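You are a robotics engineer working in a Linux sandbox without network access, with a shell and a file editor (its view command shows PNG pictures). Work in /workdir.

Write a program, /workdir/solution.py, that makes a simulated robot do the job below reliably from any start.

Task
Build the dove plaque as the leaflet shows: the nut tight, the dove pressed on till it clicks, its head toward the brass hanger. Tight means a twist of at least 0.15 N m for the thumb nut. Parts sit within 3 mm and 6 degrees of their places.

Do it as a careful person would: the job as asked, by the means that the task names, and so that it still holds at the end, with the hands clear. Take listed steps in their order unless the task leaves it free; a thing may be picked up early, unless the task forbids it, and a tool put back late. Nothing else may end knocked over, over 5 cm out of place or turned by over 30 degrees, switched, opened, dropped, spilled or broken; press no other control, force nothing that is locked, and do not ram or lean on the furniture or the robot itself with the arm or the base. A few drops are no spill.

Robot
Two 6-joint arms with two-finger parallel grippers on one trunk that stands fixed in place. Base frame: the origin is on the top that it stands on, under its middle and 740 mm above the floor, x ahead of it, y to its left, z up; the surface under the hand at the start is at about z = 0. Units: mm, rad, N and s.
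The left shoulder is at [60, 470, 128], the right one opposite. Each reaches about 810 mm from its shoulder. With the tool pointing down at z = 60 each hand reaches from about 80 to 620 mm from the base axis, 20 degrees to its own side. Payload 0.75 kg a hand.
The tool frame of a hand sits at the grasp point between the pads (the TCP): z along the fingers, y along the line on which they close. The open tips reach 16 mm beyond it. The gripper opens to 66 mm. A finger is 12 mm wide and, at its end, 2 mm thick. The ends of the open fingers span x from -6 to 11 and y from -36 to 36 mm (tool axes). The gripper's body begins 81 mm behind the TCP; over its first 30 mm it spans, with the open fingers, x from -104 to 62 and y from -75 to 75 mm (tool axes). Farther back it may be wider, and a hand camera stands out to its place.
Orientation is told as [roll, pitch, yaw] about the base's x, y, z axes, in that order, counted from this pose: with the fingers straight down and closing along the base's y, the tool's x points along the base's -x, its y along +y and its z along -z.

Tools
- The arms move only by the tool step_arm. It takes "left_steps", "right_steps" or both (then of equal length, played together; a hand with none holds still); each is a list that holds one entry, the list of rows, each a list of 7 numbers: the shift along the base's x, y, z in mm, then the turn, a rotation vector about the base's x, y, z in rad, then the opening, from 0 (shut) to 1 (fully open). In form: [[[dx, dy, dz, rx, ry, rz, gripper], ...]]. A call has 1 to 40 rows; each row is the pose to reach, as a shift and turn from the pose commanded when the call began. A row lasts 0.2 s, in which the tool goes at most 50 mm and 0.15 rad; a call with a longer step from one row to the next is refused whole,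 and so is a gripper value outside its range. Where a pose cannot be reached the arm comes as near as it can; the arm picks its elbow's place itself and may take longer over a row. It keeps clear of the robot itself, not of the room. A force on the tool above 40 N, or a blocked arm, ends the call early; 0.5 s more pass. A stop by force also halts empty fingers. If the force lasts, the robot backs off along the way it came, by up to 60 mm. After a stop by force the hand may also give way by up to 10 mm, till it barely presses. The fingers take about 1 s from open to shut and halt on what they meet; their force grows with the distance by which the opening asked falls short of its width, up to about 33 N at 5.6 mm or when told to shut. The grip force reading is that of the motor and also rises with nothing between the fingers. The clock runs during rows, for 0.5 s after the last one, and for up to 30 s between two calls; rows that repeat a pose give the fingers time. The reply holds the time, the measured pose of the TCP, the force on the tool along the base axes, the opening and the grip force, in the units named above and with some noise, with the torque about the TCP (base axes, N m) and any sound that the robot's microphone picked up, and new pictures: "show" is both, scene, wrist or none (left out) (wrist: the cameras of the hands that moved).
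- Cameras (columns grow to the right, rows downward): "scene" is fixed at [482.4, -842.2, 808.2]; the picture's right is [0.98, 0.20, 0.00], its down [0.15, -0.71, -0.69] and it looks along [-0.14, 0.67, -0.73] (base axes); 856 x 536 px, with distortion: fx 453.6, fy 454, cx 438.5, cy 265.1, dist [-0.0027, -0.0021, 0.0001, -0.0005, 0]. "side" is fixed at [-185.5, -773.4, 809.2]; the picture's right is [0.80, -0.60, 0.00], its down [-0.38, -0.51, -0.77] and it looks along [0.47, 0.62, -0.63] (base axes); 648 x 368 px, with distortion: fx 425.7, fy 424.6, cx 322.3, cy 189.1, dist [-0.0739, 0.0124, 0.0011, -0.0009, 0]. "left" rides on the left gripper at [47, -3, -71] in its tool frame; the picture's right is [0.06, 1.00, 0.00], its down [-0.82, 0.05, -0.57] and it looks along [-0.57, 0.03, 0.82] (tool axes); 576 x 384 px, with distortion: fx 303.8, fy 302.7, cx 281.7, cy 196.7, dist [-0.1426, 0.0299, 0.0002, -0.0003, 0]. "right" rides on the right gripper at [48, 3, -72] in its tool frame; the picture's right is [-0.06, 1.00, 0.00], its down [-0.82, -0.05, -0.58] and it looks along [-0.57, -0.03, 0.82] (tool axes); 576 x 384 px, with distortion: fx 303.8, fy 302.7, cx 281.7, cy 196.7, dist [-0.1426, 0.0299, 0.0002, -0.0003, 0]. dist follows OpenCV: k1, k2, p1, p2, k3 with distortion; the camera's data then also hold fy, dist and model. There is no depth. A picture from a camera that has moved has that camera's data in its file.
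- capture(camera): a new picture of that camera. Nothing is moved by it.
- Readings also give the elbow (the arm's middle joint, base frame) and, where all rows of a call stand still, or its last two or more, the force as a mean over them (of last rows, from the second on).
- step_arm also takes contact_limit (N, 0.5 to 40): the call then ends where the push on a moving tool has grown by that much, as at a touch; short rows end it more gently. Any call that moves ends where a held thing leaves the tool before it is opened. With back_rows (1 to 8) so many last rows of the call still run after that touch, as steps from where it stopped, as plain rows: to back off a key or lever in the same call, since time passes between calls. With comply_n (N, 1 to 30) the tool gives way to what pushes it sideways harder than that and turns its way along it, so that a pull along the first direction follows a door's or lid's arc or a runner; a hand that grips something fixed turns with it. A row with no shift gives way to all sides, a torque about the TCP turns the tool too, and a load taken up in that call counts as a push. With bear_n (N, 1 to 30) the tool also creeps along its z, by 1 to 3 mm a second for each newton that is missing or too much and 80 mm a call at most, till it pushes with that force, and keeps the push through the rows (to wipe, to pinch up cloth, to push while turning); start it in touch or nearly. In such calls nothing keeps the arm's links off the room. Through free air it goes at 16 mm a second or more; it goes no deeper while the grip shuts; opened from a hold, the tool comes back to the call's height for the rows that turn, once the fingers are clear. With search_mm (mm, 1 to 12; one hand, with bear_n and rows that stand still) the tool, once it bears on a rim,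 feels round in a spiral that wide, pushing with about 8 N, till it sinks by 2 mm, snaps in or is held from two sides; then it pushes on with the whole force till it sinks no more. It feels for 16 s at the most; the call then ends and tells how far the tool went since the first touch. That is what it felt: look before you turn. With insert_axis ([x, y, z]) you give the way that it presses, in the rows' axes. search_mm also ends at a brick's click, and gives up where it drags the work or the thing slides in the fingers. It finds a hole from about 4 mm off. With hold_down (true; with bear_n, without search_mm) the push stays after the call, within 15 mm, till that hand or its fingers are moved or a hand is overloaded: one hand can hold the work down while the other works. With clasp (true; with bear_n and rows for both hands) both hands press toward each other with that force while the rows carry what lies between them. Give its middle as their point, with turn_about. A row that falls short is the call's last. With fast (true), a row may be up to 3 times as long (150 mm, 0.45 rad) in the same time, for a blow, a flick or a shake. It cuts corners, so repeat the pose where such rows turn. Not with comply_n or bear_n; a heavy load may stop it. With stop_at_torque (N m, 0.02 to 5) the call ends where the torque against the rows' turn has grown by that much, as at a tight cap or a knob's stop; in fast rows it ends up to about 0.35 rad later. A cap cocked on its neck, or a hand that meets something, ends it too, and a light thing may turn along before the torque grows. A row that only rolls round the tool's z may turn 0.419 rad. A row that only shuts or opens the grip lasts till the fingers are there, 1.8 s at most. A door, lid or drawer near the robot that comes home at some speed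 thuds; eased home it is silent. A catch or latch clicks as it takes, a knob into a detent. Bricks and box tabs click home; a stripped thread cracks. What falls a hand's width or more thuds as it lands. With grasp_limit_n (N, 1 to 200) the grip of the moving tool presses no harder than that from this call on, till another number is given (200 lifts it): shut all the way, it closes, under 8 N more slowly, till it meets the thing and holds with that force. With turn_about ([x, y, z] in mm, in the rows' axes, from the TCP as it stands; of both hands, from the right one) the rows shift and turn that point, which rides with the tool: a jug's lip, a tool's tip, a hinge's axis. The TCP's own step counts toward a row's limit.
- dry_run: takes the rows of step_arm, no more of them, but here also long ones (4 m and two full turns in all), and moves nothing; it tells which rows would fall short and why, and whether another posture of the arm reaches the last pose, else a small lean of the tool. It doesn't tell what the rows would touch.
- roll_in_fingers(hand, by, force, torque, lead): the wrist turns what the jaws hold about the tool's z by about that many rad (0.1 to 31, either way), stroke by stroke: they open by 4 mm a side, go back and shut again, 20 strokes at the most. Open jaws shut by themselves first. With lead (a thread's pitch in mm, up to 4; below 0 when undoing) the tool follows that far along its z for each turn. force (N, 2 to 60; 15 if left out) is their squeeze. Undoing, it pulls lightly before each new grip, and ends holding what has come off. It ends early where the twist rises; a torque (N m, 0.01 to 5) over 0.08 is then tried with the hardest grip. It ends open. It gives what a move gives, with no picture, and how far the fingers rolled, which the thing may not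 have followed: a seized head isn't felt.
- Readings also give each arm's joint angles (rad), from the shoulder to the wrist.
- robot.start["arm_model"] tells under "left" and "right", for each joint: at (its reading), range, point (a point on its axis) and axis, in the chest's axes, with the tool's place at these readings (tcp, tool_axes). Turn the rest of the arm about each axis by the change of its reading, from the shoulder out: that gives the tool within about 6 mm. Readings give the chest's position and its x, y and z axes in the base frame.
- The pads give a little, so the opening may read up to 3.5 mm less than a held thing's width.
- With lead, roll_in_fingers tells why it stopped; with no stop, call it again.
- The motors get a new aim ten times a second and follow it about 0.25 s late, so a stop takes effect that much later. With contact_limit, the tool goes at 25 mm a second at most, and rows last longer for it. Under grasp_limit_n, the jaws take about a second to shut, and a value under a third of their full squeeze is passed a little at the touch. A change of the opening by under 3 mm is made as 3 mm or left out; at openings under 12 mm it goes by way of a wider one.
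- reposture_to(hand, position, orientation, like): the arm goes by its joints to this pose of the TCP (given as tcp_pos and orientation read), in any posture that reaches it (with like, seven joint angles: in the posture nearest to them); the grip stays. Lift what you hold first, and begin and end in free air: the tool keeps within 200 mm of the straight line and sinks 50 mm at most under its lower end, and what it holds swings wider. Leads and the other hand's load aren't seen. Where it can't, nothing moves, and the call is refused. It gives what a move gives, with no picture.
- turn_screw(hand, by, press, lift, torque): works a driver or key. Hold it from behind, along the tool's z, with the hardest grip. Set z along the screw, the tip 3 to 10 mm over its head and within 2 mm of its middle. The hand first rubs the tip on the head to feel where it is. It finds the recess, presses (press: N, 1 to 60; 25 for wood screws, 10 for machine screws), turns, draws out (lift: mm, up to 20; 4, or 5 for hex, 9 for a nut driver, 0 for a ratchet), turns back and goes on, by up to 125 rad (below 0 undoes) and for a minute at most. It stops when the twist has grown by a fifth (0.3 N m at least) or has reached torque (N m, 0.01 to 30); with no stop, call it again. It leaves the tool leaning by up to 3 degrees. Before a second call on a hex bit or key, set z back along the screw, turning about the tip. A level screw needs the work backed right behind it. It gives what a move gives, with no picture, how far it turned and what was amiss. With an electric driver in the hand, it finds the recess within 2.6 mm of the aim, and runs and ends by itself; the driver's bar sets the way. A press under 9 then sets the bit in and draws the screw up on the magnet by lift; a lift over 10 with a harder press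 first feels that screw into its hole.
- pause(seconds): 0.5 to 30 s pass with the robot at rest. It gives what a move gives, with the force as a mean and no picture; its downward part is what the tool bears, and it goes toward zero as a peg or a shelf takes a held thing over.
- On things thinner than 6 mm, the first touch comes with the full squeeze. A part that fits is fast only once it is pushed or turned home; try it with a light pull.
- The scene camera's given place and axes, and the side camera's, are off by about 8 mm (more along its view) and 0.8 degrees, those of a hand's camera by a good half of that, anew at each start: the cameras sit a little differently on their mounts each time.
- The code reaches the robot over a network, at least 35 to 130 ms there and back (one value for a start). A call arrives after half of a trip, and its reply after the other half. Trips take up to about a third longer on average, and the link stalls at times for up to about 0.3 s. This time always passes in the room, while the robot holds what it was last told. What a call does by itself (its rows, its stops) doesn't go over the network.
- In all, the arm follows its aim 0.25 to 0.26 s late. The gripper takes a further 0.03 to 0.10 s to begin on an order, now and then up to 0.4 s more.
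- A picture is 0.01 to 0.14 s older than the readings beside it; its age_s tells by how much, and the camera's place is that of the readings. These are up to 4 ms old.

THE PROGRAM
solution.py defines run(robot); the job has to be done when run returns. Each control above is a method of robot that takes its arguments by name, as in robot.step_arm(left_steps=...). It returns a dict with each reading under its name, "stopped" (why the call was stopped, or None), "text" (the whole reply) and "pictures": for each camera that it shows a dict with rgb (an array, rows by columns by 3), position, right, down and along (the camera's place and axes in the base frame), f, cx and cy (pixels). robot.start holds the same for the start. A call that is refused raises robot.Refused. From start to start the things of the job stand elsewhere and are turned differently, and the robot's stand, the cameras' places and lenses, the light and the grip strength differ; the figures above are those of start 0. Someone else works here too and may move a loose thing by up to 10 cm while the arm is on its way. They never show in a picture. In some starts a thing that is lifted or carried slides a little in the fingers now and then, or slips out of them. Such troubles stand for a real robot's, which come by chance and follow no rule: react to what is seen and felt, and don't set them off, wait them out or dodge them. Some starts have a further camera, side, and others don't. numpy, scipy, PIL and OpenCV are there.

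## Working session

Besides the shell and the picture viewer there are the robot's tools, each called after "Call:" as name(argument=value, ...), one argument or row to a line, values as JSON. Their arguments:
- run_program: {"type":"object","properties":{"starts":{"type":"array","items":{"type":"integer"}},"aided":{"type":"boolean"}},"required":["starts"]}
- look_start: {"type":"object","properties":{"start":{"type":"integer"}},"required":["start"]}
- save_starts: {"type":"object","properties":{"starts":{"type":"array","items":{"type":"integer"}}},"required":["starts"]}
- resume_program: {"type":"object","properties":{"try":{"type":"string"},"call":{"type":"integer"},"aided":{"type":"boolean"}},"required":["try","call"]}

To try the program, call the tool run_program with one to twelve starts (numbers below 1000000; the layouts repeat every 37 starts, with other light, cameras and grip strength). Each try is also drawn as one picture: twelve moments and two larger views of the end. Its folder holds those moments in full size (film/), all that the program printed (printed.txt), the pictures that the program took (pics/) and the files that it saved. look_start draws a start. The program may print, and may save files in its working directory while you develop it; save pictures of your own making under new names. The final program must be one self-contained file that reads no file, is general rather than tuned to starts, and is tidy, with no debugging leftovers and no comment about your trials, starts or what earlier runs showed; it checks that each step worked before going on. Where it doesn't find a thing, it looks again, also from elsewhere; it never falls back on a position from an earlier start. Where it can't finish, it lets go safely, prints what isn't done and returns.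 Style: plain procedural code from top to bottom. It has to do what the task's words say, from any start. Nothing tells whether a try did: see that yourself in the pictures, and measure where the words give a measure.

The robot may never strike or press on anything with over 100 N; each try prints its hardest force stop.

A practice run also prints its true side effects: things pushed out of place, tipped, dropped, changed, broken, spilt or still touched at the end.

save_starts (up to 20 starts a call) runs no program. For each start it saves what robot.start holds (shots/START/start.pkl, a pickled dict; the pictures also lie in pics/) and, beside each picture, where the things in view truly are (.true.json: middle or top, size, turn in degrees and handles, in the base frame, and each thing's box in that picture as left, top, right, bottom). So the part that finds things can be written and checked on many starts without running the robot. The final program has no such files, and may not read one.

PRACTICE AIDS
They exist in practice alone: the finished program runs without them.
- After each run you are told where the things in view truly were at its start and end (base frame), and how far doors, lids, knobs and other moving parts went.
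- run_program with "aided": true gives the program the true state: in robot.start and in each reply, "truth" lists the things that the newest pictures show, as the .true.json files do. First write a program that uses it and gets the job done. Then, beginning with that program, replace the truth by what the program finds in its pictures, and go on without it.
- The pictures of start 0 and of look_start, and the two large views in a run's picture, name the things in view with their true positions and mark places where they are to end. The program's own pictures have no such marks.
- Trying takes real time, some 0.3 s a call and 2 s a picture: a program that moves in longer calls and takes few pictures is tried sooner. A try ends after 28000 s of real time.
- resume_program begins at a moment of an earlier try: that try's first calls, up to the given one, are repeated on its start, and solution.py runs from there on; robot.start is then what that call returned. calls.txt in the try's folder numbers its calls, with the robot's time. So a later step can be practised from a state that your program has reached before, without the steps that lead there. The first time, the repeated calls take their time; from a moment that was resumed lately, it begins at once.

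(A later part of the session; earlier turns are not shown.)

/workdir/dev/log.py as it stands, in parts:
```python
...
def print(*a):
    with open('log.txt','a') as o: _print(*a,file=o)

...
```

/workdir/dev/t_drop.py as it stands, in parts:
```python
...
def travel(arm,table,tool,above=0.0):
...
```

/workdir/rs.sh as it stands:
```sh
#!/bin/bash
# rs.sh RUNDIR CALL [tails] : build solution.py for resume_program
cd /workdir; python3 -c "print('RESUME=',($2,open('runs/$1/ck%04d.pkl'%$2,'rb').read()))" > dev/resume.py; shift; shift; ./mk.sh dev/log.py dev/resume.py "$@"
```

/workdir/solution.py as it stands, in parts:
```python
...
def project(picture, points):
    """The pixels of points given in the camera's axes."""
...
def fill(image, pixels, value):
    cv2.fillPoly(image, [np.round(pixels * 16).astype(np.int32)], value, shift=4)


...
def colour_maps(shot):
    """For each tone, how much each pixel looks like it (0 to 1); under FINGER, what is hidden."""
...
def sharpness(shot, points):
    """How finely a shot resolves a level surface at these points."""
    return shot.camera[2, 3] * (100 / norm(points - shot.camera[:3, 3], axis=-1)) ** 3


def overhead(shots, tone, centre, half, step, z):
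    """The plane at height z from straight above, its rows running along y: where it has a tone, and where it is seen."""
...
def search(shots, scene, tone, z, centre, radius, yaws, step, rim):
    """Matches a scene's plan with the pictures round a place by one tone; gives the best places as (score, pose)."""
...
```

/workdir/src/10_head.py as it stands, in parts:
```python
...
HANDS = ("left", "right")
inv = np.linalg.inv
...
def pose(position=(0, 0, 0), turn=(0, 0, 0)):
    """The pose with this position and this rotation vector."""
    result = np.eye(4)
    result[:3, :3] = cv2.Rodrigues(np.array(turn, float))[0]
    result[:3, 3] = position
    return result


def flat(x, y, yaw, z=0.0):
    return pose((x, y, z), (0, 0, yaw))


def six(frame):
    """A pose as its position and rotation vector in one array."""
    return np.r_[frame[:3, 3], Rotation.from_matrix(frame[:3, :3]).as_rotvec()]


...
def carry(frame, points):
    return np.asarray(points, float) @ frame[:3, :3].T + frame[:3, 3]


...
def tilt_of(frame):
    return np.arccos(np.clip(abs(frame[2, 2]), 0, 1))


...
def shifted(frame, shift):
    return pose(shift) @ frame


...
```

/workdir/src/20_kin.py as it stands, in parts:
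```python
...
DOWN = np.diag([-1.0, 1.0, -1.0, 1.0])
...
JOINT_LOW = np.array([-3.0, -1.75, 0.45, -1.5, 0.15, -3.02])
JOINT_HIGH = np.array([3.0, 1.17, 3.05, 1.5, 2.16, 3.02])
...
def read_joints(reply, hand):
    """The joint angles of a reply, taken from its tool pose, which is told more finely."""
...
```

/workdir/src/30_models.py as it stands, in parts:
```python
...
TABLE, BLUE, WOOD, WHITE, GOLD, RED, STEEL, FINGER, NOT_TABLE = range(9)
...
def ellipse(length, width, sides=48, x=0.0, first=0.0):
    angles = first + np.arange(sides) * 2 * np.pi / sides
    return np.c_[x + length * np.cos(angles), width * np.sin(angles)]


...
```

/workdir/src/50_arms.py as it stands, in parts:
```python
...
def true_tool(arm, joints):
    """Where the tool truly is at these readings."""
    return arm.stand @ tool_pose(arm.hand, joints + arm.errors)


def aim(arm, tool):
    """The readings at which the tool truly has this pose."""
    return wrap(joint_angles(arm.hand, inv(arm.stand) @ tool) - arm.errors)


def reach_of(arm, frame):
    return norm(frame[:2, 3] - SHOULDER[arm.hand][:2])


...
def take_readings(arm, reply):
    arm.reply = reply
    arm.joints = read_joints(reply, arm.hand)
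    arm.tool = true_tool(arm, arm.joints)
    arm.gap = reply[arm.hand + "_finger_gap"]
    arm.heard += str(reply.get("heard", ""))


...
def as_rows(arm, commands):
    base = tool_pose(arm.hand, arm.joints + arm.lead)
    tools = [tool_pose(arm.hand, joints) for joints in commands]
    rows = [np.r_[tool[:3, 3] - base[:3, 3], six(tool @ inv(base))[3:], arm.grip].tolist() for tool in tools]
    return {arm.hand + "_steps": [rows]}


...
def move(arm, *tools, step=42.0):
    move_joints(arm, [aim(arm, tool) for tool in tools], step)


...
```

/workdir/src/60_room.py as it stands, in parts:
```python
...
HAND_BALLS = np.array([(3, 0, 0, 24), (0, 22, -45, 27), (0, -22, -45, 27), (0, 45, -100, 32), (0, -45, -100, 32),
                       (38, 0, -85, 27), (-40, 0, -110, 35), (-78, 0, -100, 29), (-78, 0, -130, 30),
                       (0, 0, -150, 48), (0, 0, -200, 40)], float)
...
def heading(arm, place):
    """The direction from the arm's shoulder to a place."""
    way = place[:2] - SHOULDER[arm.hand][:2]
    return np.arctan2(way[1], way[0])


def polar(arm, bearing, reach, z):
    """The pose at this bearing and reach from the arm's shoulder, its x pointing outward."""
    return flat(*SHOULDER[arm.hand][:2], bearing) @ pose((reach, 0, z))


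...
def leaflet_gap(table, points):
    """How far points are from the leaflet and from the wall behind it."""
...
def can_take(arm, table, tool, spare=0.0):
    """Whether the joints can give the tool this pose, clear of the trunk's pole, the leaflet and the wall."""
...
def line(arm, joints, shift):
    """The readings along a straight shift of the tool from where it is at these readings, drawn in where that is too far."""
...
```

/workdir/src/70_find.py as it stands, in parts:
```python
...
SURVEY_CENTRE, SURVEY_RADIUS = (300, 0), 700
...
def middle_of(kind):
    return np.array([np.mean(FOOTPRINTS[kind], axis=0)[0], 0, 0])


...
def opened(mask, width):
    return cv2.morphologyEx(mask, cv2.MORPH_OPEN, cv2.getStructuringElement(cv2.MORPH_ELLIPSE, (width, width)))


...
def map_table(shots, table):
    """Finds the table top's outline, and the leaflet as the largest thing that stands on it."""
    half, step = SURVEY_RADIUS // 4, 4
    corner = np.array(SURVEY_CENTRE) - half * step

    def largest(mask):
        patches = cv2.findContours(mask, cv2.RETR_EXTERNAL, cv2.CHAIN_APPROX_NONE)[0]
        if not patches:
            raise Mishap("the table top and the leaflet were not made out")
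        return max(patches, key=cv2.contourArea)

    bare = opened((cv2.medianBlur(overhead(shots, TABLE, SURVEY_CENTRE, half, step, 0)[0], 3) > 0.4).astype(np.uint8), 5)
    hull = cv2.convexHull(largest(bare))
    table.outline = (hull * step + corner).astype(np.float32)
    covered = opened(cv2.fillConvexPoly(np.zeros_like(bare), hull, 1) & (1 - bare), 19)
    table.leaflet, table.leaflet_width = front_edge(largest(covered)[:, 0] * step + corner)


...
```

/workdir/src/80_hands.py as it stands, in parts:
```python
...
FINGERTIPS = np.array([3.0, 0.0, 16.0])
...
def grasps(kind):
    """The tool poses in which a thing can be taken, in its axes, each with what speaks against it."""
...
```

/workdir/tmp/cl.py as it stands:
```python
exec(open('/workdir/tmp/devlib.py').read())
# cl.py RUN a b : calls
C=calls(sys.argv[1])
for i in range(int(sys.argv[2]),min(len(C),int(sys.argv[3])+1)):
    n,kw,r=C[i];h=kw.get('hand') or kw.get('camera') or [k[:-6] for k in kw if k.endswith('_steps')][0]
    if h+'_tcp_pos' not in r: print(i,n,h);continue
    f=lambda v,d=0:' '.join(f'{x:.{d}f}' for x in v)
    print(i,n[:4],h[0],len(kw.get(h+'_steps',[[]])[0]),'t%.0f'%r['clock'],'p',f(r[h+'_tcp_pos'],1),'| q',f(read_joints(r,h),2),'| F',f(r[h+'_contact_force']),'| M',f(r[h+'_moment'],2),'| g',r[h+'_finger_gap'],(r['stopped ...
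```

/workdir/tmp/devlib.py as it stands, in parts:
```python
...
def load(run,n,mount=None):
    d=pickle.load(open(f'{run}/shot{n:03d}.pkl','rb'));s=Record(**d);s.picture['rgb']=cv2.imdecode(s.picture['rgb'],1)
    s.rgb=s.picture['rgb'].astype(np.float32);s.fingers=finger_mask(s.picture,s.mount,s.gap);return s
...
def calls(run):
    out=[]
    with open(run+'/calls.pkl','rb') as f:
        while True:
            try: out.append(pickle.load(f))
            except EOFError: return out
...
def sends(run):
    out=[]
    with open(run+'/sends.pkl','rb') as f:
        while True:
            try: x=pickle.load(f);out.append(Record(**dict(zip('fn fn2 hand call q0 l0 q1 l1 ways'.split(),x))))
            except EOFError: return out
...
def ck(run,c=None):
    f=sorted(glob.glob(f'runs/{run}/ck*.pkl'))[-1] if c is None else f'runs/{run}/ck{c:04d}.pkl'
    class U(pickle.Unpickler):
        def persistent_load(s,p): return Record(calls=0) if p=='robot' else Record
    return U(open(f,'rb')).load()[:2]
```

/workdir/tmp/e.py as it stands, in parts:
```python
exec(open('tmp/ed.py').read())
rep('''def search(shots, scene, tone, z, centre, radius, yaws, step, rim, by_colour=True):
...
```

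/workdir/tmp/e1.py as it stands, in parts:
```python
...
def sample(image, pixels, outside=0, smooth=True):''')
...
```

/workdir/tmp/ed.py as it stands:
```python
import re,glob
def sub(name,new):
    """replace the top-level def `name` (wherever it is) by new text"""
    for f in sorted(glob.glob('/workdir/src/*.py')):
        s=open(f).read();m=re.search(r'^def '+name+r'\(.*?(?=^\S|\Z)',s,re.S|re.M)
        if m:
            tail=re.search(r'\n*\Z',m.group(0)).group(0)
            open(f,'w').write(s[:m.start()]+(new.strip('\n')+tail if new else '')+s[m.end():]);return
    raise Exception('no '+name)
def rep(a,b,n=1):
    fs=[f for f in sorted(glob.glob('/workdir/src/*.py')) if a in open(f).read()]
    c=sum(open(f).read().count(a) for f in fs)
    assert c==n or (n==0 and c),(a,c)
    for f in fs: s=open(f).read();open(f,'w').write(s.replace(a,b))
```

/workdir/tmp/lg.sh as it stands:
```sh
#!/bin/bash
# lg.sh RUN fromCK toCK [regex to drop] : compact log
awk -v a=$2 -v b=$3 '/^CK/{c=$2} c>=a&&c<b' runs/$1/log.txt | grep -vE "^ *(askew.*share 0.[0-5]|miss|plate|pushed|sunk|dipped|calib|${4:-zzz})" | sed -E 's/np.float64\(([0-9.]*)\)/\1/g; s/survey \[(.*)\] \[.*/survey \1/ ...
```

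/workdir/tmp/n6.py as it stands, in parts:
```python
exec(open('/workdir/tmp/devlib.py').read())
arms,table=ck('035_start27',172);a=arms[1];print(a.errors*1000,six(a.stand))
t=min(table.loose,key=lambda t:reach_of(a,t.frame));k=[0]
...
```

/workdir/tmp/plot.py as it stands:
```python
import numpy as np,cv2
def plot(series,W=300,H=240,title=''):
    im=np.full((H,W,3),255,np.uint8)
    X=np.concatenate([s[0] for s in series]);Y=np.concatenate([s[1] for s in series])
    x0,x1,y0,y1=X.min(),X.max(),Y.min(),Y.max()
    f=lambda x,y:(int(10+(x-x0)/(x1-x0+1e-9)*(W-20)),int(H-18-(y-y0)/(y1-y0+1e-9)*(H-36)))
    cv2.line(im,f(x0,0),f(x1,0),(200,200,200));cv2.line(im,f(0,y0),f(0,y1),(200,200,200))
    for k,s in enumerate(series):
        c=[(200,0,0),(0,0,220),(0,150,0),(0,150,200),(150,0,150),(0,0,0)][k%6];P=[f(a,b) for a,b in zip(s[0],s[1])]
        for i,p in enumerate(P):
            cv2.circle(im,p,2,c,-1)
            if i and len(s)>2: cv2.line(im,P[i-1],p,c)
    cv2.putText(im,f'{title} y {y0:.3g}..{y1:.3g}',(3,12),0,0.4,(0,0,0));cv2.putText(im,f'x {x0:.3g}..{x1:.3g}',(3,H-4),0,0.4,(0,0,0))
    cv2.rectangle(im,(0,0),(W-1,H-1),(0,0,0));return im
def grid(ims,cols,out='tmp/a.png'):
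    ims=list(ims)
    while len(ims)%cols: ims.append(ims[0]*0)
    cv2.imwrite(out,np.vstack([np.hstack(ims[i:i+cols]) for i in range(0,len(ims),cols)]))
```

```bash
cd /workdir; cat > tmp/p2.py <<'E'
exec(open('/workdir/tmp/devlib.py').read())
arms,t=ck('043_start102',82)
print(six(t.plate),six(t.bench),six(t.leaflet),t.leaflet_width)
for arm in arms:
    ok=[];print(arm.hand,reach_of(arm,t.plate))
    for cost,g in grasps('plate'):
        tool=t.plate@g;j=aim(arm,tool);lim=not((j<JOINT_LOW+.02).any() or (j>JOINT_HIGH-.02).any())
        if lim: print('  tilt %.2f'%tilt_of(g),j,can_take(arm,t,tool,.02),'leaf %.0f'%(leaflet_gap(t,carry(tool,HAND_BALLS[:,:3]))-HAND_BALLS[:,3]).min(),can_take(arm,t,t.bench@g,.02),aim(arm,t.bench@g))
E
python3 tmp/p2.py; tmp/lg.sh 043_start138 430 545 'SLOT|plate' | cut -c1-150 | head -12; python3 tmp/cl.py runs/043_start138 460 468 | cut -c1-330
```

```text
[502.33 -28.22   0.     0.     0.    -0.09] [220.     0.     0.     0.     0.    -0.18] [ 589.94 -208.92    0.      0.      0.      0.95] 519.3958664963612
left 666.2451957964356
  tilt 0.70 [-1.01  0.95  0.81  0.62  1.03 -1.13] False leaf -82 True [-1.51  0.5   1.66  0.82  1.01 -1.78]
  tilt 0.70 [-0.66  0.98  0.76 -0.69  1.09 -1.88] False leaf -115 True [-1.06  0.33  1.97 -1.06  0.51 -1.56]
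  tilt 0.50 [-0.77  0.91  0.81 -0.3   1.   -2.5 ] False leaf -98 True [-1.21  0.31  1.9  -0.18  0.46 -2.83]
  tilt 0.70 [-0.73  0.8   1.11 -0.57  0.69 -2.24] False leaf -92 False [-1.19  0.27  2.06 -0.75  0.17 -2.26]
  tilt 0.50 [-0.91  0.9   0.85  0.22  0.97  2.66] False leaf -85 True [-1.4   0.39  1.78  0.55  0.73  1.96]
  tilt 0.70 [-0.93  0.79  1.14  0.48  0.65  2.4 ] False leaf -85 True [-1.46  0.37  1.9   0.97  0.66  1.53]
  tilt 0.50 [-0.96  1.08  0.49  0.37  1.28  2.24] False leaf -83 True [-1.45  0.49  1.61  0.56  1.    1.59]
  tilt 0.70 [-1.01  0.94  0.85  0.63  1.02  1.99] False leaf -82 True [-1.52  0.5   1.67  0.83  1.01  1.34]
  tilt 0.70 [-0.67  0.99  0.73 -0.68  1.11  1.24] False leaf -118 True [-1.07  0.33  1.95 -1.03  0.51  1.54]
  tilt 0.50 [-0.77  0.94  0.76 -0.3   1.03  0.63] False leaf -100 True [-1.21  0.32  1.87 -0.17  0.48  0.3 ]
  tilt 0.70 [-0.74  0.81  1.08 -0.55  0.71  0.88] False leaf -94 True [-1.2   0.28  2.04 -0.67  0.18  0.8 ]
  tilt 0.50 [-0.84  0.88  0.87 -0.05  0.91  0.09] False leaf -90 True [-1.31  0.33  1.86  0.32  0.53 -0.58]
  tilt 0.70 [-0.83  0.75  1.19 -0.08  0.52  0.11] False leaf -89 True [-1.34  0.29  2.02  0.95  0.31 -1.21]
  tilt 0.50 [-0.9   0.92  0.79  0.22  1.   -0.47] False leaf -85 True [-1.39  0.39  1.76  0.54  0.74 -1.16]
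  tilt 0.70 [-0.93  0.8   1.11  0.46  0.66 -0.71] False leaf -85 True [-1.45  0.37  1.88  0.95  0.67 -1.58]
right 625.1572003952158
  tilt 0.30 [ 0.86  1.03  0.53 -0.24  1.46  0.95] False leaf -84 True [ 1.36  0.57  1.38 -0.32  1.25  1.64]
  tilt 0.50 [ 0.92  0.89  0.86 -0.46  1.21  1.12] False leaf -83 True [ 1.44  0.6   1.4  -0.53  1.28  1.8 ]
  tilt 0.70 [ 0.97  0.83  1.05 -0.72  1.07  1.36] False leaf -82 True [ 1.51  0.64  1.4  -0.73  1.34  1.95]
  tilt 0.30 [ 0.83  0.91  0.76 -0.16  1.27  0.54] False leaf -83 True [ 1.35  0.5   1.51 -0.32  1.08  1.27]
  tilt 0.50 [ 0.87  0.76  1.1  -0.34  0.93  0.71] False leaf -81 True [ 1.43  0.48  1.61 -0.58  1.01  1.51]
  tilt 0.70 [ 0.9   0.68  1.32 -0.66  0.69  1.02] False leaf -80 True [ 1.51  0.49  1.68 -0.86  1.01  1.78]
  tilt 0.30 [ 0.79  0.87  0.84 -0.03  1.18  0.08] False leaf -82 True [ 1.32  0.44  1.61 -0.25  0.93  0.83]
  tilt 0.50 [ 0.8   0.71  1.19 -0.07  0.8   0.12] False leaf -80 True [ 1.38  0.39  1.76 -0.55  0.75  1.13]
  tilt 0.70 [ 0.8   0.62  1.43 -0.19  0.45  0.24] False leaf -78 True [ 1.44  0.37  1.89 -0.98  0.67  1.57]
  tilt 0.30 [ 0.75  0.88  0.81  0.11  1.21 -0.39] False leaf -82 True [ 1.27  0.41  1.66 -0.11  0.83  0.32]
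  tilt 0.50 [ 0.72  0.73  1.16  0.24  0.85 -0.51] False leaf -80 True [ 1.3   0.33  1.85 -0.31  0.55  0.51]
  tilt 0.70 [ 0.7   0.65  1.39  0.53  0.55 -0.8 ] False leaf -78 True [ 1.33  0.29  2.02 -0.93  0.32  1.15]
  tilt 0.30 [ 0.71  0.96  0.66  0.22  1.35 -0.82] False leaf -82 True [ 1.22  0.41  1.67  0.07  0.82 -0.24]
  tilt 0.50 [ 0.66  0.82  0.99  0.42  1.07 -1.01] False leaf -80 True [ 1.2   0.32  1.86  0.2   0.52 -0.37]
  tilt 0.70 [ 0.61  0.75  1.2   0.72  0.89 -1.29] False leaf -79 True [ 1.18  0.28  2.03  0.76  0.24 -0.94]
  tilt 0.50 [ 0.63  1.01  0.62  0.48  1.41 -1.33] False leaf -82 True [ 1.11  0.37  1.79  0.52  0.69 -1.06]
  tilt 0.70 [ 0.57  0.96  0.8   0.71  1.31 -1.51] False leaf -81 True [ 1.05  0.34  1.93  1.    0.58 -1.56]
  tilt 0.30 [ 0.87  1.    0.59 -0.25  1.43 -2.18] False leaf -84 True [ 1.37  0.58  1.39 -0.32  1.25 -1.49]
  tilt 0.50 [ 0.92  0.88  0.89 -0.46  1.2  -2.  ] False leaf -83 True [ 1.45  0.6   1.4  -0.53  1.28 -1.33]
  tilt 0.70 [ 0.98  0.83  1.07 -0.73  1.06 -1.77] False leaf -82 True [ 1.52  0.65  1.4  -0.72  1.34 -1.18]
  tilt 0.30 [ 0.83  0.88  0.82 -0.16  1.24 -2.59] False leaf -83 True [ 1.36  0.5   1.53 -0.32  1.07 -1.86]
  tilt 0.50 [ 0.87  0.75  1.13 -0.35  0.92 -2.42] False leaf -81 True [ 1.44  0.48  1.62 -0.59  1.01 -1.61]
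  tilt 0.70 [ 0.91  0.68  1.35 -0.68  0.68 -2.09] False leaf -80 True [ 1.52  0.49  1.69 -0.86  1.01 -1.35]
  tilt 0.70 [ 0.81  0.62  1.46 -0.21  0.43 -2.89] False leaf -78 True [ 1.45  0.37  1.91 -1.    0.66 -1.54]
  tilt 0.30 [0.74 0.85 0.87 0.11 1.18 2.74] False leaf -82 True [ 1.27  0.4   1.69 -0.12  0.82 -2.82]
  tilt 0.50 [0.72 0.71 1.19 0.25 0.83 2.62] False leaf -80 True [ 1.3   0.32  1.88 -0.32  0.53 -2.61]
  tilt 0.70 [0.69 0.64 1.42 0.55 0.54 2.31] False leaf -78 True [ 1.33  0.29  2.04 -0.99  0.31 -1.93]
  tilt 0.30 [0.71 0.93 0.72 0.22 1.33 2.3 ] False leaf -82 True [1.21 0.39 1.7  0.07 0.81 2.9 ]
  tilt 0.50 [0.66 0.8  1.02 0.43 1.05 2.12] False leaf -80 True [1.2  0.32 1.89 0.21 0.5  2.76]
  tilt 0.70 [0.61 0.75 1.22 0.73 0.88 1.83] False leaf -79 True [1.18 0.28 2.05 0.84 0.23 2.12]
  tilt 0.50 [0.62 1.   0.65 0.49 1.4  1.79] False leaf -82 True [1.1  0.36 1.81 0.53 0.68 2.06]
  tilt 0.70 [0.56 0.95 0.82 0.72 1.3  1.61] False leaf -81 True [1.05 0.34 1.95 1.03 0.58 1.55]
CK 438 11 t 826
MISHAP the short cannot be reached call 467
CK 467 11 t 845
survey nut.95 disc.95 dove.9] [478 34 0. 0. 0. -0.14
 askew short 122 0.77 n 265 tilt 0.05 toned 0.95 [36 -348 5.63] TRUE short z 6.0 tilt 0 r 387
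 askew short 123 0.77 n 266 tilt 0.05 toned 0.95 [36 -348 5.63] TRUE short z 6.0 tilt 0 r 387
 askew short 124 0.77 n 267 tilt 0.05 toned 0.95 [36 -348 5.63] TRUE short z 6.0 tilt 0 r 387
CK 503 11 t 903
CK 512 11 t 925
MISHAP the short cannot be reached call 541
CK 541 11 t 954
survey disc.95 nut.93 dove.91] [478 34 0. 0. 0. -0.13
460 dry_run right
461 dry_run right
462 dry_run right
463 dry_run right
464 dry_run right
465 step r 22 t834 p 20.0 -281.8 81.7 | q 1.75 0.25 2.06 0.03 1.76 -0.00 | F 1 -2 5 | M -0.36 -0.09 0.02 | g 3.4 
466 step r 11 t837 p 29.7 -337.2 41.1 | q 1.74 0.24 2.30 0.03 1.54 -0.00 | F -1 12 -4 | M -0.40 -0.05 0.01 | g 3.4 
467 step r 37 t845 p 17.1 -272.5 23.4 | q 1.75 0.41 2.06 0.04 1.59 0.00 | F 2 -15 7 | M 1.06 0.17 -0.11 | g 3.4 
468 step r 17 t849 p 228.4 -351.0 168.2 | q 0.58 -0.46 2.22 0.04 1.42 -0.02 | F 9 7 5 | M -0.15 0.37 0.00 | g 3.4 
```

```bash
cd /workdir && cat tmp/lf.py; python3 - <<'E'
exec(open('/workdir/tmp/devlib.py').read())
for run,cs,c in (('043_start138',(466,467),438),):
    C=calls('runs/'+run);arms,t=ck(run,c);A=arms[1]
    for i in cs:
        r=C[i][2];print(i,r['text'][:420].replace('\n',' | '));print('   tips',carry(true_tool(A,read_joints(r,'right')),FINGERTIPS))
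    print([carry(x.frame,middle_of(x.kind)) for x in t.loose if x.kind=='short ray'],A.errors)
C=calls('runs/037_start27');arms,t=ck('037_start27');A=arms[1]
for i,(n,k,r) in enumerate(C):
    if 'bear_n' in k:
        for j in (i-1,i): print(j,C[j][2]['text'][:300].replace('\n',' | '),'\n   tips',carry(true_tool(A,read_joints(C[j][2],'right')),FINGERTIPS))
print(A.errors)
E
```

```text
exec(open('/workdir/tmp/devlib.py').read())
seen=set();ims=[]
for run in sorted(glob.glob('runs/'+sys.argv[1]))[::-1]:
    n=int(run.split('start')[1])
    if n in seen or not glob.glob(run+'/shot015.pkl') or not glob.glob(run+'/shot002.pkl'): continue
    try:
        if glob.glob(run+'/cal.pkl'): shots=[cload(run,k) for k in range(2,16)];old=None
        else:
            shots=[load(run,k) for k in range(2,16)];arms,old=ck(run[5:],sorted(int(f[-8:-4]) for f in glob.glob(run+'/ck*.pkl'))[1])
            for s in shots: a=arms[HANDS.index(s.hand)];s.camera=true_tool(a,s.joints)@a.mount
    except Exception as e: continue
    seen.add(n);t=Record();map_table(shots,t)
    print(n,six(t.leaflet)[[0,1,5]],int(t.leaflet_width),*((six(inv(t.leaflet)@old.leaflet)[[0,1,5]],int(old.leaflet_width)) if old else ()))
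    x,y=np.meshgrid(np.arange(100,-100,-3),np.arange(330,-330,-3),indexing='ij');P=carry(t.leaflet,np.dstack([x,y,0*x]));M=np.zeros((*x.shape,3));W=np.zeros(x.shape)
    for s in shots:
        p=carry(inv(s.camera),P).astype(np.float32);px=project(s.picture,p);w=((1-sample(colour_maps(s)[FINGER],px,outside=1))*(p[...,2]>20)*sharpness(s,P));M+=w[...,None]*sample(s.rgb,px);W+=w
    im=(M/(W[...,None]+1e-6)).astype(np.uint8)[...,::-1].copy();cv2.line(im,(110-int(t.leaflet_width/6),33),(110+int(t.leaflet_width/6),33),(0,255,0));cv2.putText(im,str(n),(2,12),0,.4,(0,255,255));ims.append(im)
ims+=[0*ims[0]]*(-len(ims)%5);cv2.imwrite('tmp/a.png',np.vstack([np.hstack(ims[i:i+5]) for i in range(0,len(ims),5)]))
466 clock: 837.1 | left_tcp_pos: [234.7, 355.3, 169.3] | left_orientation: [0.051, 0.016, -0.662] | left_contact_force: [6.9, -5.8, -0.5] | left_moment: [-0.12, -0.31, -0.02] | left_finger_gap: 65.7 | left_gripper_force: 0.1 | left_joint angles: [0.628, -0.473, 0.0, 2.224, -0.051, 1.407, -0.024] | left_elbow: [-8.0, 519.2, 422.0] | right_tcp_pos: [29.7, -337.2, 41.1] | right_orientation: [0.035, 0.944, 1.745] | right_contact_force: [-1.4, 11.
   tips [  35.33 -345.58   29.83]
467 clock: 845.1 | left_tcp_pos: [234.7, 355.3, 169.3] | left_orientation: [0.051, 0.016, -0.662] | left_contact_force: [6.5, -5.3, 0.8] | left_moment: [-0.14, -0.32, -0.02] | left_finger_gap: 65.7 | left_gripper_force: 0.2 | left_joint angles: [0.628, -0.473, 0.0, 2.224, -0.051, 1.407, -0.024] | left_elbow: [-8.0, 519.2, 422.0] | right_tcp_pos: [17.1, -272.5, 23.4] | right_orientation: [0.032, 0.925, 1.742] | right_contact_force: [2.0, -15.1
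   tips [  21.41 -280.87   12.3 ]
[array([  35.99, -348.03,   -0.16])] [ 0.02 -0.01 -0.01 -0.04 -0.03  0.01]Traceback (most recent call last):
  File "<stdin>", line 7, in <module>
  File "<string>", line 84, in ck
IndexError: list index out of range
```

```bash
cd /workdir && python3 - <<'E'
exec(open('/workdir/tmp/devlib.py').read())
def tail(r): return ' | '.join(l for l in r['text'].split('\n') if not l.startswith(('left_','right_','chest','clock')))[:400]
for run,ckr in (('043_start138','043_start138'),('043_start94','043_start94'),('037_start27','035_start27')):
    C=calls('runs/'+run);arms,t=ck(ckr);A=arms[1];m=0
    for i,(n,k,r) in enumerate(C):
        if 'bear_n' in k and m<3:
            m+=1
            for j in (i-1,i): print(run,j,tail(C[j][2]),'tips',carry(true_tool(A,read_joints(C[j][2],'right')),FINGERTIPS),C[j][2]['right_contact_force'],C[j][2]['right_tcp_pos'])
run='runs/043_start102';shots=[load(run,k) for k in range(2,16)];arms,t=ck(run[5:],82)
for s in shots: a=arms[HANDS.index(s.hand)];s.camera=true_tool(a,s.joints)@a.mount
half,step=175,4
bare = opened((cv2.medianBlur(overhead(shots, TABLE, SURVEY_CENTRE, half, step, 0)[0], 3) > 0.4).astype(np.uint8), 5)
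line_=np.arange(-half,half+1)*step;x,y=np.meshgrid(300+line_,line_);P=np.dstack([x,y,0*x]).astype(float);M=np.zeros((*x.shape,3));W=np.zeros(x.shape)
for s in shots:
    p=carry(inv(s.camera),P).astype(np.float32);px=project(s.picture,p);w=((1-sample(colour_maps(s)[FINGER],px,outside=1))*(p[...,2]>20)*sharpness(s,P));M+=w[...,None]*sample(s.rgb,px);W+=w
im=(M/(W[...,None]+1e-6)).astype(np.uint8)[...,::-1]
hull=cv2.convexHull(max(cv2.findContours(bare,cv2.RETR_EXTERNAL,cv2.CHAIN_APPROX_NONE)[0],key=cv2.contourArea))
cov=opened(cv2.fillConvexPoly(np.zeros_like(bare), hull, 1) & (1 - bare), 19)
cv2.imwrite('tmp/a.png',cv2.resize(np.hstack([im,np.dstack([bare*255,bare*255,cov*255])]),None,fx=1.4,fy=1.4))
E
grep -o "\] \[.*" runs/043_start102/log.txt | grep -v call | head -12 | cut -c1-70
```

```text
043_start138 466 right joints allow a turn about the tool's z of: [2.967, -2.967] tips [  35.33 -345.58   29.83] [-1.4, 11.6, -4.3] [29.7, -337.2, 41.1]
043_start138 467 right joints allow a turn about the tool's z of: [2.967, -2.967] tips [  21.41 -280.87   12.3 ] [2.0, -15.1, 6.6] [17.1, -272.5, 23.4]
043_start138 540 right joints allow a turn about the tool's z of: [2.967, -2.967] tips [  37.42 -344.59   31.76] [-3.3, 11.9, -4.1] [31.8, -336.3, 43.1]
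043_start138 541 right joints allow a turn about the tool's z of: [2.967, -2.967] tips [  24.27 -279.53   11.85] [1.9, -15.8, 8.9] [20.0, -271.2, 23.0]
043_start138 615 right joints allow a turn about the tool's z of: [2.967, -2.967] tips [  35.62 -346.8    30.22] [-0.4, 13.1, -5.7] [29.9, -338.5, 41.5]
043_start138 616 right joints allow a turn about the tool's z of: [2.967, -2.967] tips [  21.36 -281.9    12.18] [1.6, -14.3, 7.1] [17.0, -273.6, 23.3]
043_start94 668 right joints allow a turn about the tool's z of: [2.967, -2.967] tips [ 178.36 -475.02   28.75] [12.2, -1.8, -6.1] [196.0, -471.4, 32.0]
043_start94 669 right joints allow a turn about the tool's z of: [2.967, -2.967] tips [ 244.49 -477.49   13.23] [-14.3, 0.7, 8.5] [262.1, -474.1, 16.6]
037_start27 29 right joints allow a turn about the tool's z of: [2.967, -2.967] tips [  34.77 -346.56   23.11] [-0.6, 6.9, 7.6] [29.1, -338.4, 35.0]
037_start27 30 right joints allow a turn about the tool's z of: [2.967, -2.967] tips [  19.86 -282.27   22.33] [2.2, -14.1, 7.7] [15.4, -273.9, 33.9]
] [ 589.94 -208.92    0.      0.      0.      0.95] ['long ray', 'dove
] [594.47  76.36   0.     0.     0.    -1.05] ['long ray', 'short ray'
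] [ 607.23 -279.5     0.      0.      0.      0.76] ['long ray', 'nut'
] [ 552.31 -200.54    0.      0.      0.      0.84] ['long ray', 'dove
] [595.54  80.52   0.     0.     0.    -1.05] ['long ray', 'short ray'
] [ 605.07 -276.5     0.      0.      0.      0.78] ['long ray', 'nut'
] [ 550.21 -198.65    0.      0.      0.      0.84] ['long ray', 'dove
] [594.84  77.19   0.     0.     0.    -1.05] ['long ray', 'short ray'
] [ 607.05 -274.51    0.      0.      0.      0.78] ['long ray', 'nut'
] [ 553.23 -201.      0.      0.      0.      0.86] ['long ray', 'dove
] [594.3   78.11   0.     0.     0.    -1.05] ['long ray', 'short ray'
```

View /workdir/tmp/a.png

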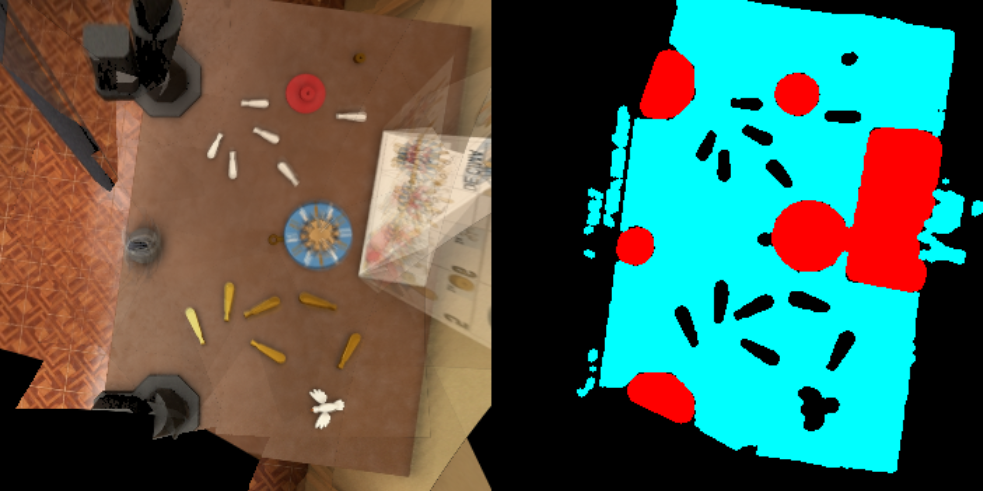

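```bash
cd /workdir && python3 - <<'E'
exec(open('tmp/ed.py').read())
rep('''    covered = opened(cv2.fillConvexPoly(np.zeros_like(bare), hull, 1) & (1 - bare), 19)
''','''    fill(bare, (ellipse(120, 120) + table.plate[:2, 3] - corner) / step, 1)
    covered = opened(cv2.fillConvexPoly(np.zeros_like(bare), hull, 1) & (1 - bare), 19)
''',1)
rep('and the leaflet as the largest thing that stands on it.','and the leaflet as the largest thing on it beside the plate.',1)
E
python3 tmp/lf.py '043*'
cat > dev/t_dr.py <<'E'

def build(robot,arms,table):
    arm=arms[1];thing=[t for t in table.loose if t.kind=='short ray'][0]
    middle = thing.frame @ pose(middle_of(thing.kind))
    over = polar(arm, heading(arm, middle[:3, 3]), reach_of(arm, middle), 32)
    tool = over @ pose(turn=(0, 0.9, 0)) @ DOWN @ pose(-FINGERTIPS)
    arm.grip = 0.05
    travel(arm, table, shifted(tool, over[:3, :3] @ (60, 0, 40)))
    for lean in (0.3,0.5,0.6,0.7,0.8,0.9):
        o=[]
        for rl in (0,1.57,2.85):
            for inn,z in ((0,14),(8,14),(16,14),(16,6)):
                t=over@pose((-inn,0,z-32),(0,lean,0))@DOWN@flat(0,0,rl)@pose(-FINGERTIPS)
                path=list(np.linspace(arm.joints,aim(arm,t),6)[1:]);tx=robot.dry_run(**as_rows(arm,path))['text']
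                o.append('x' if 'fall short' in tx else 'o')
            o.append(' ')
        print(lean,''.join(o))
    move(arm, tool, step=8)
    command = arm.joints + arm.lead
    for k in range(4):
        take_readings(arm, arm.robot.step_arm(right_steps=[[[0,0,0,0,0,0,arm.grip]]*14], bear_n=3, insert_axis=[0, 0, -1]))
        print(carry(arm.tool,FINGERTIPS),arm.reply['right_contact_force'],arm.reply['text'][-200:])
E
./rs.sh 043_start138 438 dev/t_dr.py
```

```text
2171 solution.pyTraceback (most recent call last):
  File "/workdir/tmp/lf.py", line 12, in <module>
    seen.add(n);t=Record();map_table(shots,t)
                           ~~~~~~~~~^^^^^^^^^
  File "<string>", line 1132, in map_table
AttributeError: 'Record' object has no attribute 'plate'
```

Call:
resume_program(
  try="043_start138",
  call=438,
  aided=true,
)

```text
start 138: the program ran to its end; ended at 854 s after 79 calls; force stops 0; side effects: none; picture: runs/044_start138/film.png
truly, at the start (base frame, mm): back plate middle [236.0, -13.0, 31.0], turned -102.0 degrees; long ray middle [48.0, 105.0, 6.0], turned -145.0 degrees; long ray middle [80.0, 329.0, 6.0], turned -26.0 degrees; long ray middle [235.0, 318.0, 6.0], turned 1.0 degrees; long ray middle [369.0, 138.0, 6.0], turned -150.0 degrees; long ray middle [401.0, 325.0, 6.0], turned -36.0 degrees; long ray middle [281.0, 254.0, 6.0], turned 177.0 degrees; short ray middle [340.0, -177.0, 6.0], turned -18.0 degrees; short ray middle [-44.0, -158.0, 6.0], turned -52.0 degrees; short ray middle [325.0, -451.0, 6.0], turned 83.0 degrees; short ray middle [252.0, -186.0, 6.0], turned 105.0 degrees; short ray middle [33.0, -346.0, 6.0], turned -11.0 degrees; short ray middle [472.0, -285.0, 6.0], turned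 2.0 degrees; clamp disc middle [209.0, -371.0, 9.0], turned 97.0 degrees; thumb nut middle [160.0, -248.0, 6.0], turned -113.0 degrees; wooden dove middle [446.0, 464.0, 9.0], turned 23.0 degrees
truly, at the end (base frame, mm): back plate middle [235.0, -8.0, 31.0], turned -102.0 degrees; long ray middle [297.0, 24.0, 15.0], turned 18.0 degrees; long ray middle [279.0, -62.0, 15.0], turned -43.0 degrees; long ray middle [232.0, 82.0, 15.0], turned 78.0 degrees; long ray middle [196.0, -89.0, 15.0], turned -102.0 degrees; long ray middle [148.0, 54.0, 15.0], turned 139.0 degrees; long ray middle [131.0, -31.0, 15.0], turned -162.0 degrees; short ray middle [284.0, -17.0, 15.0], turned -11.0 degrees; short ray middle [166.0, -57.0, 15.0], turned -132.0 degrees; short ray middle [192.0, 65.0, 15.0], turned 108.0 degrees; short ray middle [144.0, 11.0, 15.0], turned 168.0 degrees; short ray middle [33.0, -346.0, 6.0], turned -11.0 degrees; short ray middle [237.0, -71.0, 15.0], turned -72.0 degrees; clamp disc middle [209.0, -371.0, 9.0], turned 97.0 degrees; thumb nut middle [160.0, -248.0, 6.0], turned -113.0 degrees; wooden dove middle [446.0, 464.0, 9.0], turned 23.0 degrees
```

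```bash
cd /workdir; grep -v "^chest\|^right" runs/044_start138/log.txt | cut -c1-120
```

```text
0.3 oxxx xxxx xxxx 
0.5 oxxx oxxx oxxx 
0.6 oxxx oxxx oxxx 
0.7 oxxx oxxx oxxx 
0.8 ooxx ooxx oxxx 
0.9 ooxo ooxo oxxx 
[  34.3  -343.49   24.24] [0.3, 4.1, 6.4] ]
[  34.2  -343.49   16.12] [0.1, 2.4, 8.2] ]
[  34.21 -343.6    15.94] [0.7, 4.4, 9.5] _elbow: [36.0, -336.1, 401.9]
[  34.21 -343.6    15.94] [-0.1, 3.6, 9.5] _elbow: [36.0, -336.1, 401.9]
The plaque is built.
```

```bash
cd /workdir && python3 - <<'E'
exec(open('tmp/ed.py').read())
rep('''    command = arm.joints + arm.lead
    path = [command] * 14 + [line(arm, command, out * over[:3, 0])[-1] for out in range(3, 70, 3)]
    take_readings(arm, arm.robot.step_arm(**as_rows(arm, path), bear_n=3, insert_axis=[0, 0, -1]))
''','''    for distances in ([0] * 40, [0] * 16 + list(range(3, 70, 3))):
        rows = [np.r_[out * over[:3, 0], 0, 0, 0, arm.grip].tolist() for out in distances]
        take_readings(arm, arm.robot.step_arm(**{arm.hand + "_steps": [rows]}, bear_n=3, insert_axis=[0, 0, -1]))
''',1)
E
sed -i 's/t=Record();map_table/t=Record(plate=old.plate);map_table/' tmp/lf.py; python3 tmp/lf.py '043*'; cat tmp/ry.py | head -30
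```

```text
99 [561.1  -73.89   0.06] 433 [0. 0. 0.] 433
98 [459.04 -14.38  -0.05] 433 [ 0. -0. -0.] 433
97 [ 469.7  -101.88   -0.26] 434 [ 0.  0. -0.] 434
96 [ 617.39 -114.96   -0.08] 437 [-0.  0.  0.] 437
94 [ 422.57 -209.86   -0.13] 441 [-0.  0.  0.] 441
82 [591.56  18.01  -0.18] 440 [-0.  0.  0.] 440
138 [477.32  34.57  -0.13] 432 [0. 0. 0.] 432
106 [ 570.89 -121.94    0.05] 440 [0. 0. 0.] 440
105 [ 482.25 -145.5    -0.07] 440 [0. 0. 0.] 440
103 [ 513.76 -101.57   -0.21] 434 [ 0. -0.  0.] 434
102 [ 644.67 -123.52    0.17] 444 [-68.73 -74.6    0.78] 519
100 [571.95 -12.53  -0.28] 439 [-0. -0. -0.] 439
import re,sys,glob
# ry.py GLOB [kind] [all]: one line per insertion (only the troubled ones unless 'all')
for d in sorted(glob.glob('runs/'+sys.argv[1])):
    t=open(d+'/log.txt').read();print('==',d);ok=0
    for b in t.split('\ntake ')[1:]:
        if '\n slot' not in b or (len(sys.argv)>2 and not b.startswith(sys.argv[2])): continue
        o=[]
        for m in re.finditer(r'\n  (dipped|seen|home) \[([^\]]*)\](?: TRUE.*tilt (\d+))?',b):
            v=[float(x) for x in m[2].split()];o.append('%s(%.1f %.1f %.1f p%d y%d%s)'%(m[1][0],*v[:3],v[4],v[5],' T'+m[3] if m[3] else ''))
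        ck=re.search(r'SLOT .*?\[([^\]]*)\](?: TRUE.*tilt (.*))?',b)
        if len(o)==3 and 'MISHAP' not in b and len(sys.argv)<4: ok+=1;continue
        print(b[0],b.split()[2][0],*re.search(r'slot (\d+) reach (\d+)',b).groups(),*o[:5],'+%d'%len(o[5:]) if o[5:] else '','|',ck and ck[2],'BAD' if 'MISHAP' in b else '')
    print('plain',ok)
```

View /workdir/tmp/a.png

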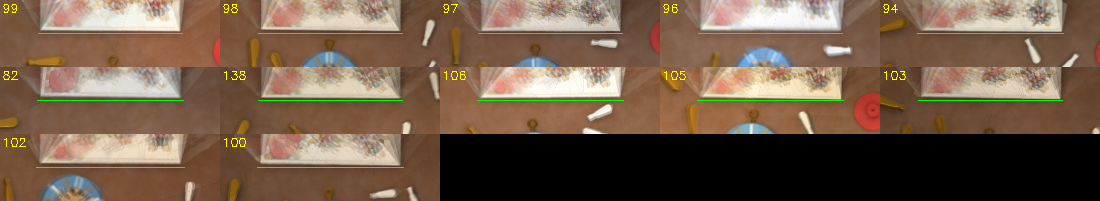

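```bash
cd /workdir && cat > tmp/r9.py <<'E'
exec(open('/workdir/tmp/devlib.py').read())
import re
rows=[]
for d in sorted(glob.glob('runs/'+sys.argv[1])):
    t=open(d+'/log.txt').read();S=sends(d);C=calls(d);arms,_=ck(d[5:])
    for b in t.split('\ntake ')[1:]:
        b=b.split('\nCK')[0]
        if '\n slot' not in b or not b.startswith('long') or 'SLOT' not in b: continue
        m=list(re.finditer(r'held (\d+).*\n  home \[([^\]]*)\](?: TRUE.*z ([\d.]+) tilt (\d+) r ([\d.]+))?',b))[-1];v=[float(x) for x in m[2].split()]
        c=pickle.load(open(f'{d}/shot{int(m[1]):03d}.pkl','rb'))['call'];h=b.split()[2];A=arms[HANDS.index(h)]
        T=[true_tool(A,read_joints(C[c+k][2],h)) for k in range(3)];q=read_joints(C[c][2],h)
        mv=[carry(inv(T[0])@x,FINGERTIPS)-FINGERTIPS for x in T[1:]]
        sl=re.search(r'SLOT .*?\[([^\]]*)\](?: TRUE.*tilt (\d+) r (.*))?',b)
        rows.append(('BAD' if 'MISHAP' in b else 'ok ',int(re.search(r'reach (\d+)',b.split('\n slot')[1])[1]),d[14:]+h[0],c,'q6 %.1f'%q[5],'x %.1f z %.1f p %d'%(v[0],v[2],v[4]),'T',m[3],m[4],m[5],'ease %.1f %.1f'%(mv[0][0],-mv[0][2]),'open %.1f %.1f'%(mv[1][0],-mv[1][2]),'->',sl[3]))
for r in sorted(rows): print(*r)
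E
python3 tmp/r9.py '043*' | awk '$1=="BAD" || NR%2==0'
```

```text
Traceback (most recent call last):
  File "/workdir/tmp/r9.py", line 11, in <module>
    T=[true_tool(A,read_joints(C[c+k][2],h)) for k in range(3)];q=read_joints(C[c][2],h)
                   ~~~~~~~~~~~^^^^^^^^^^^^^
  File "<string>", line 140, in read_joints
KeyError: 'left_orientation'
```

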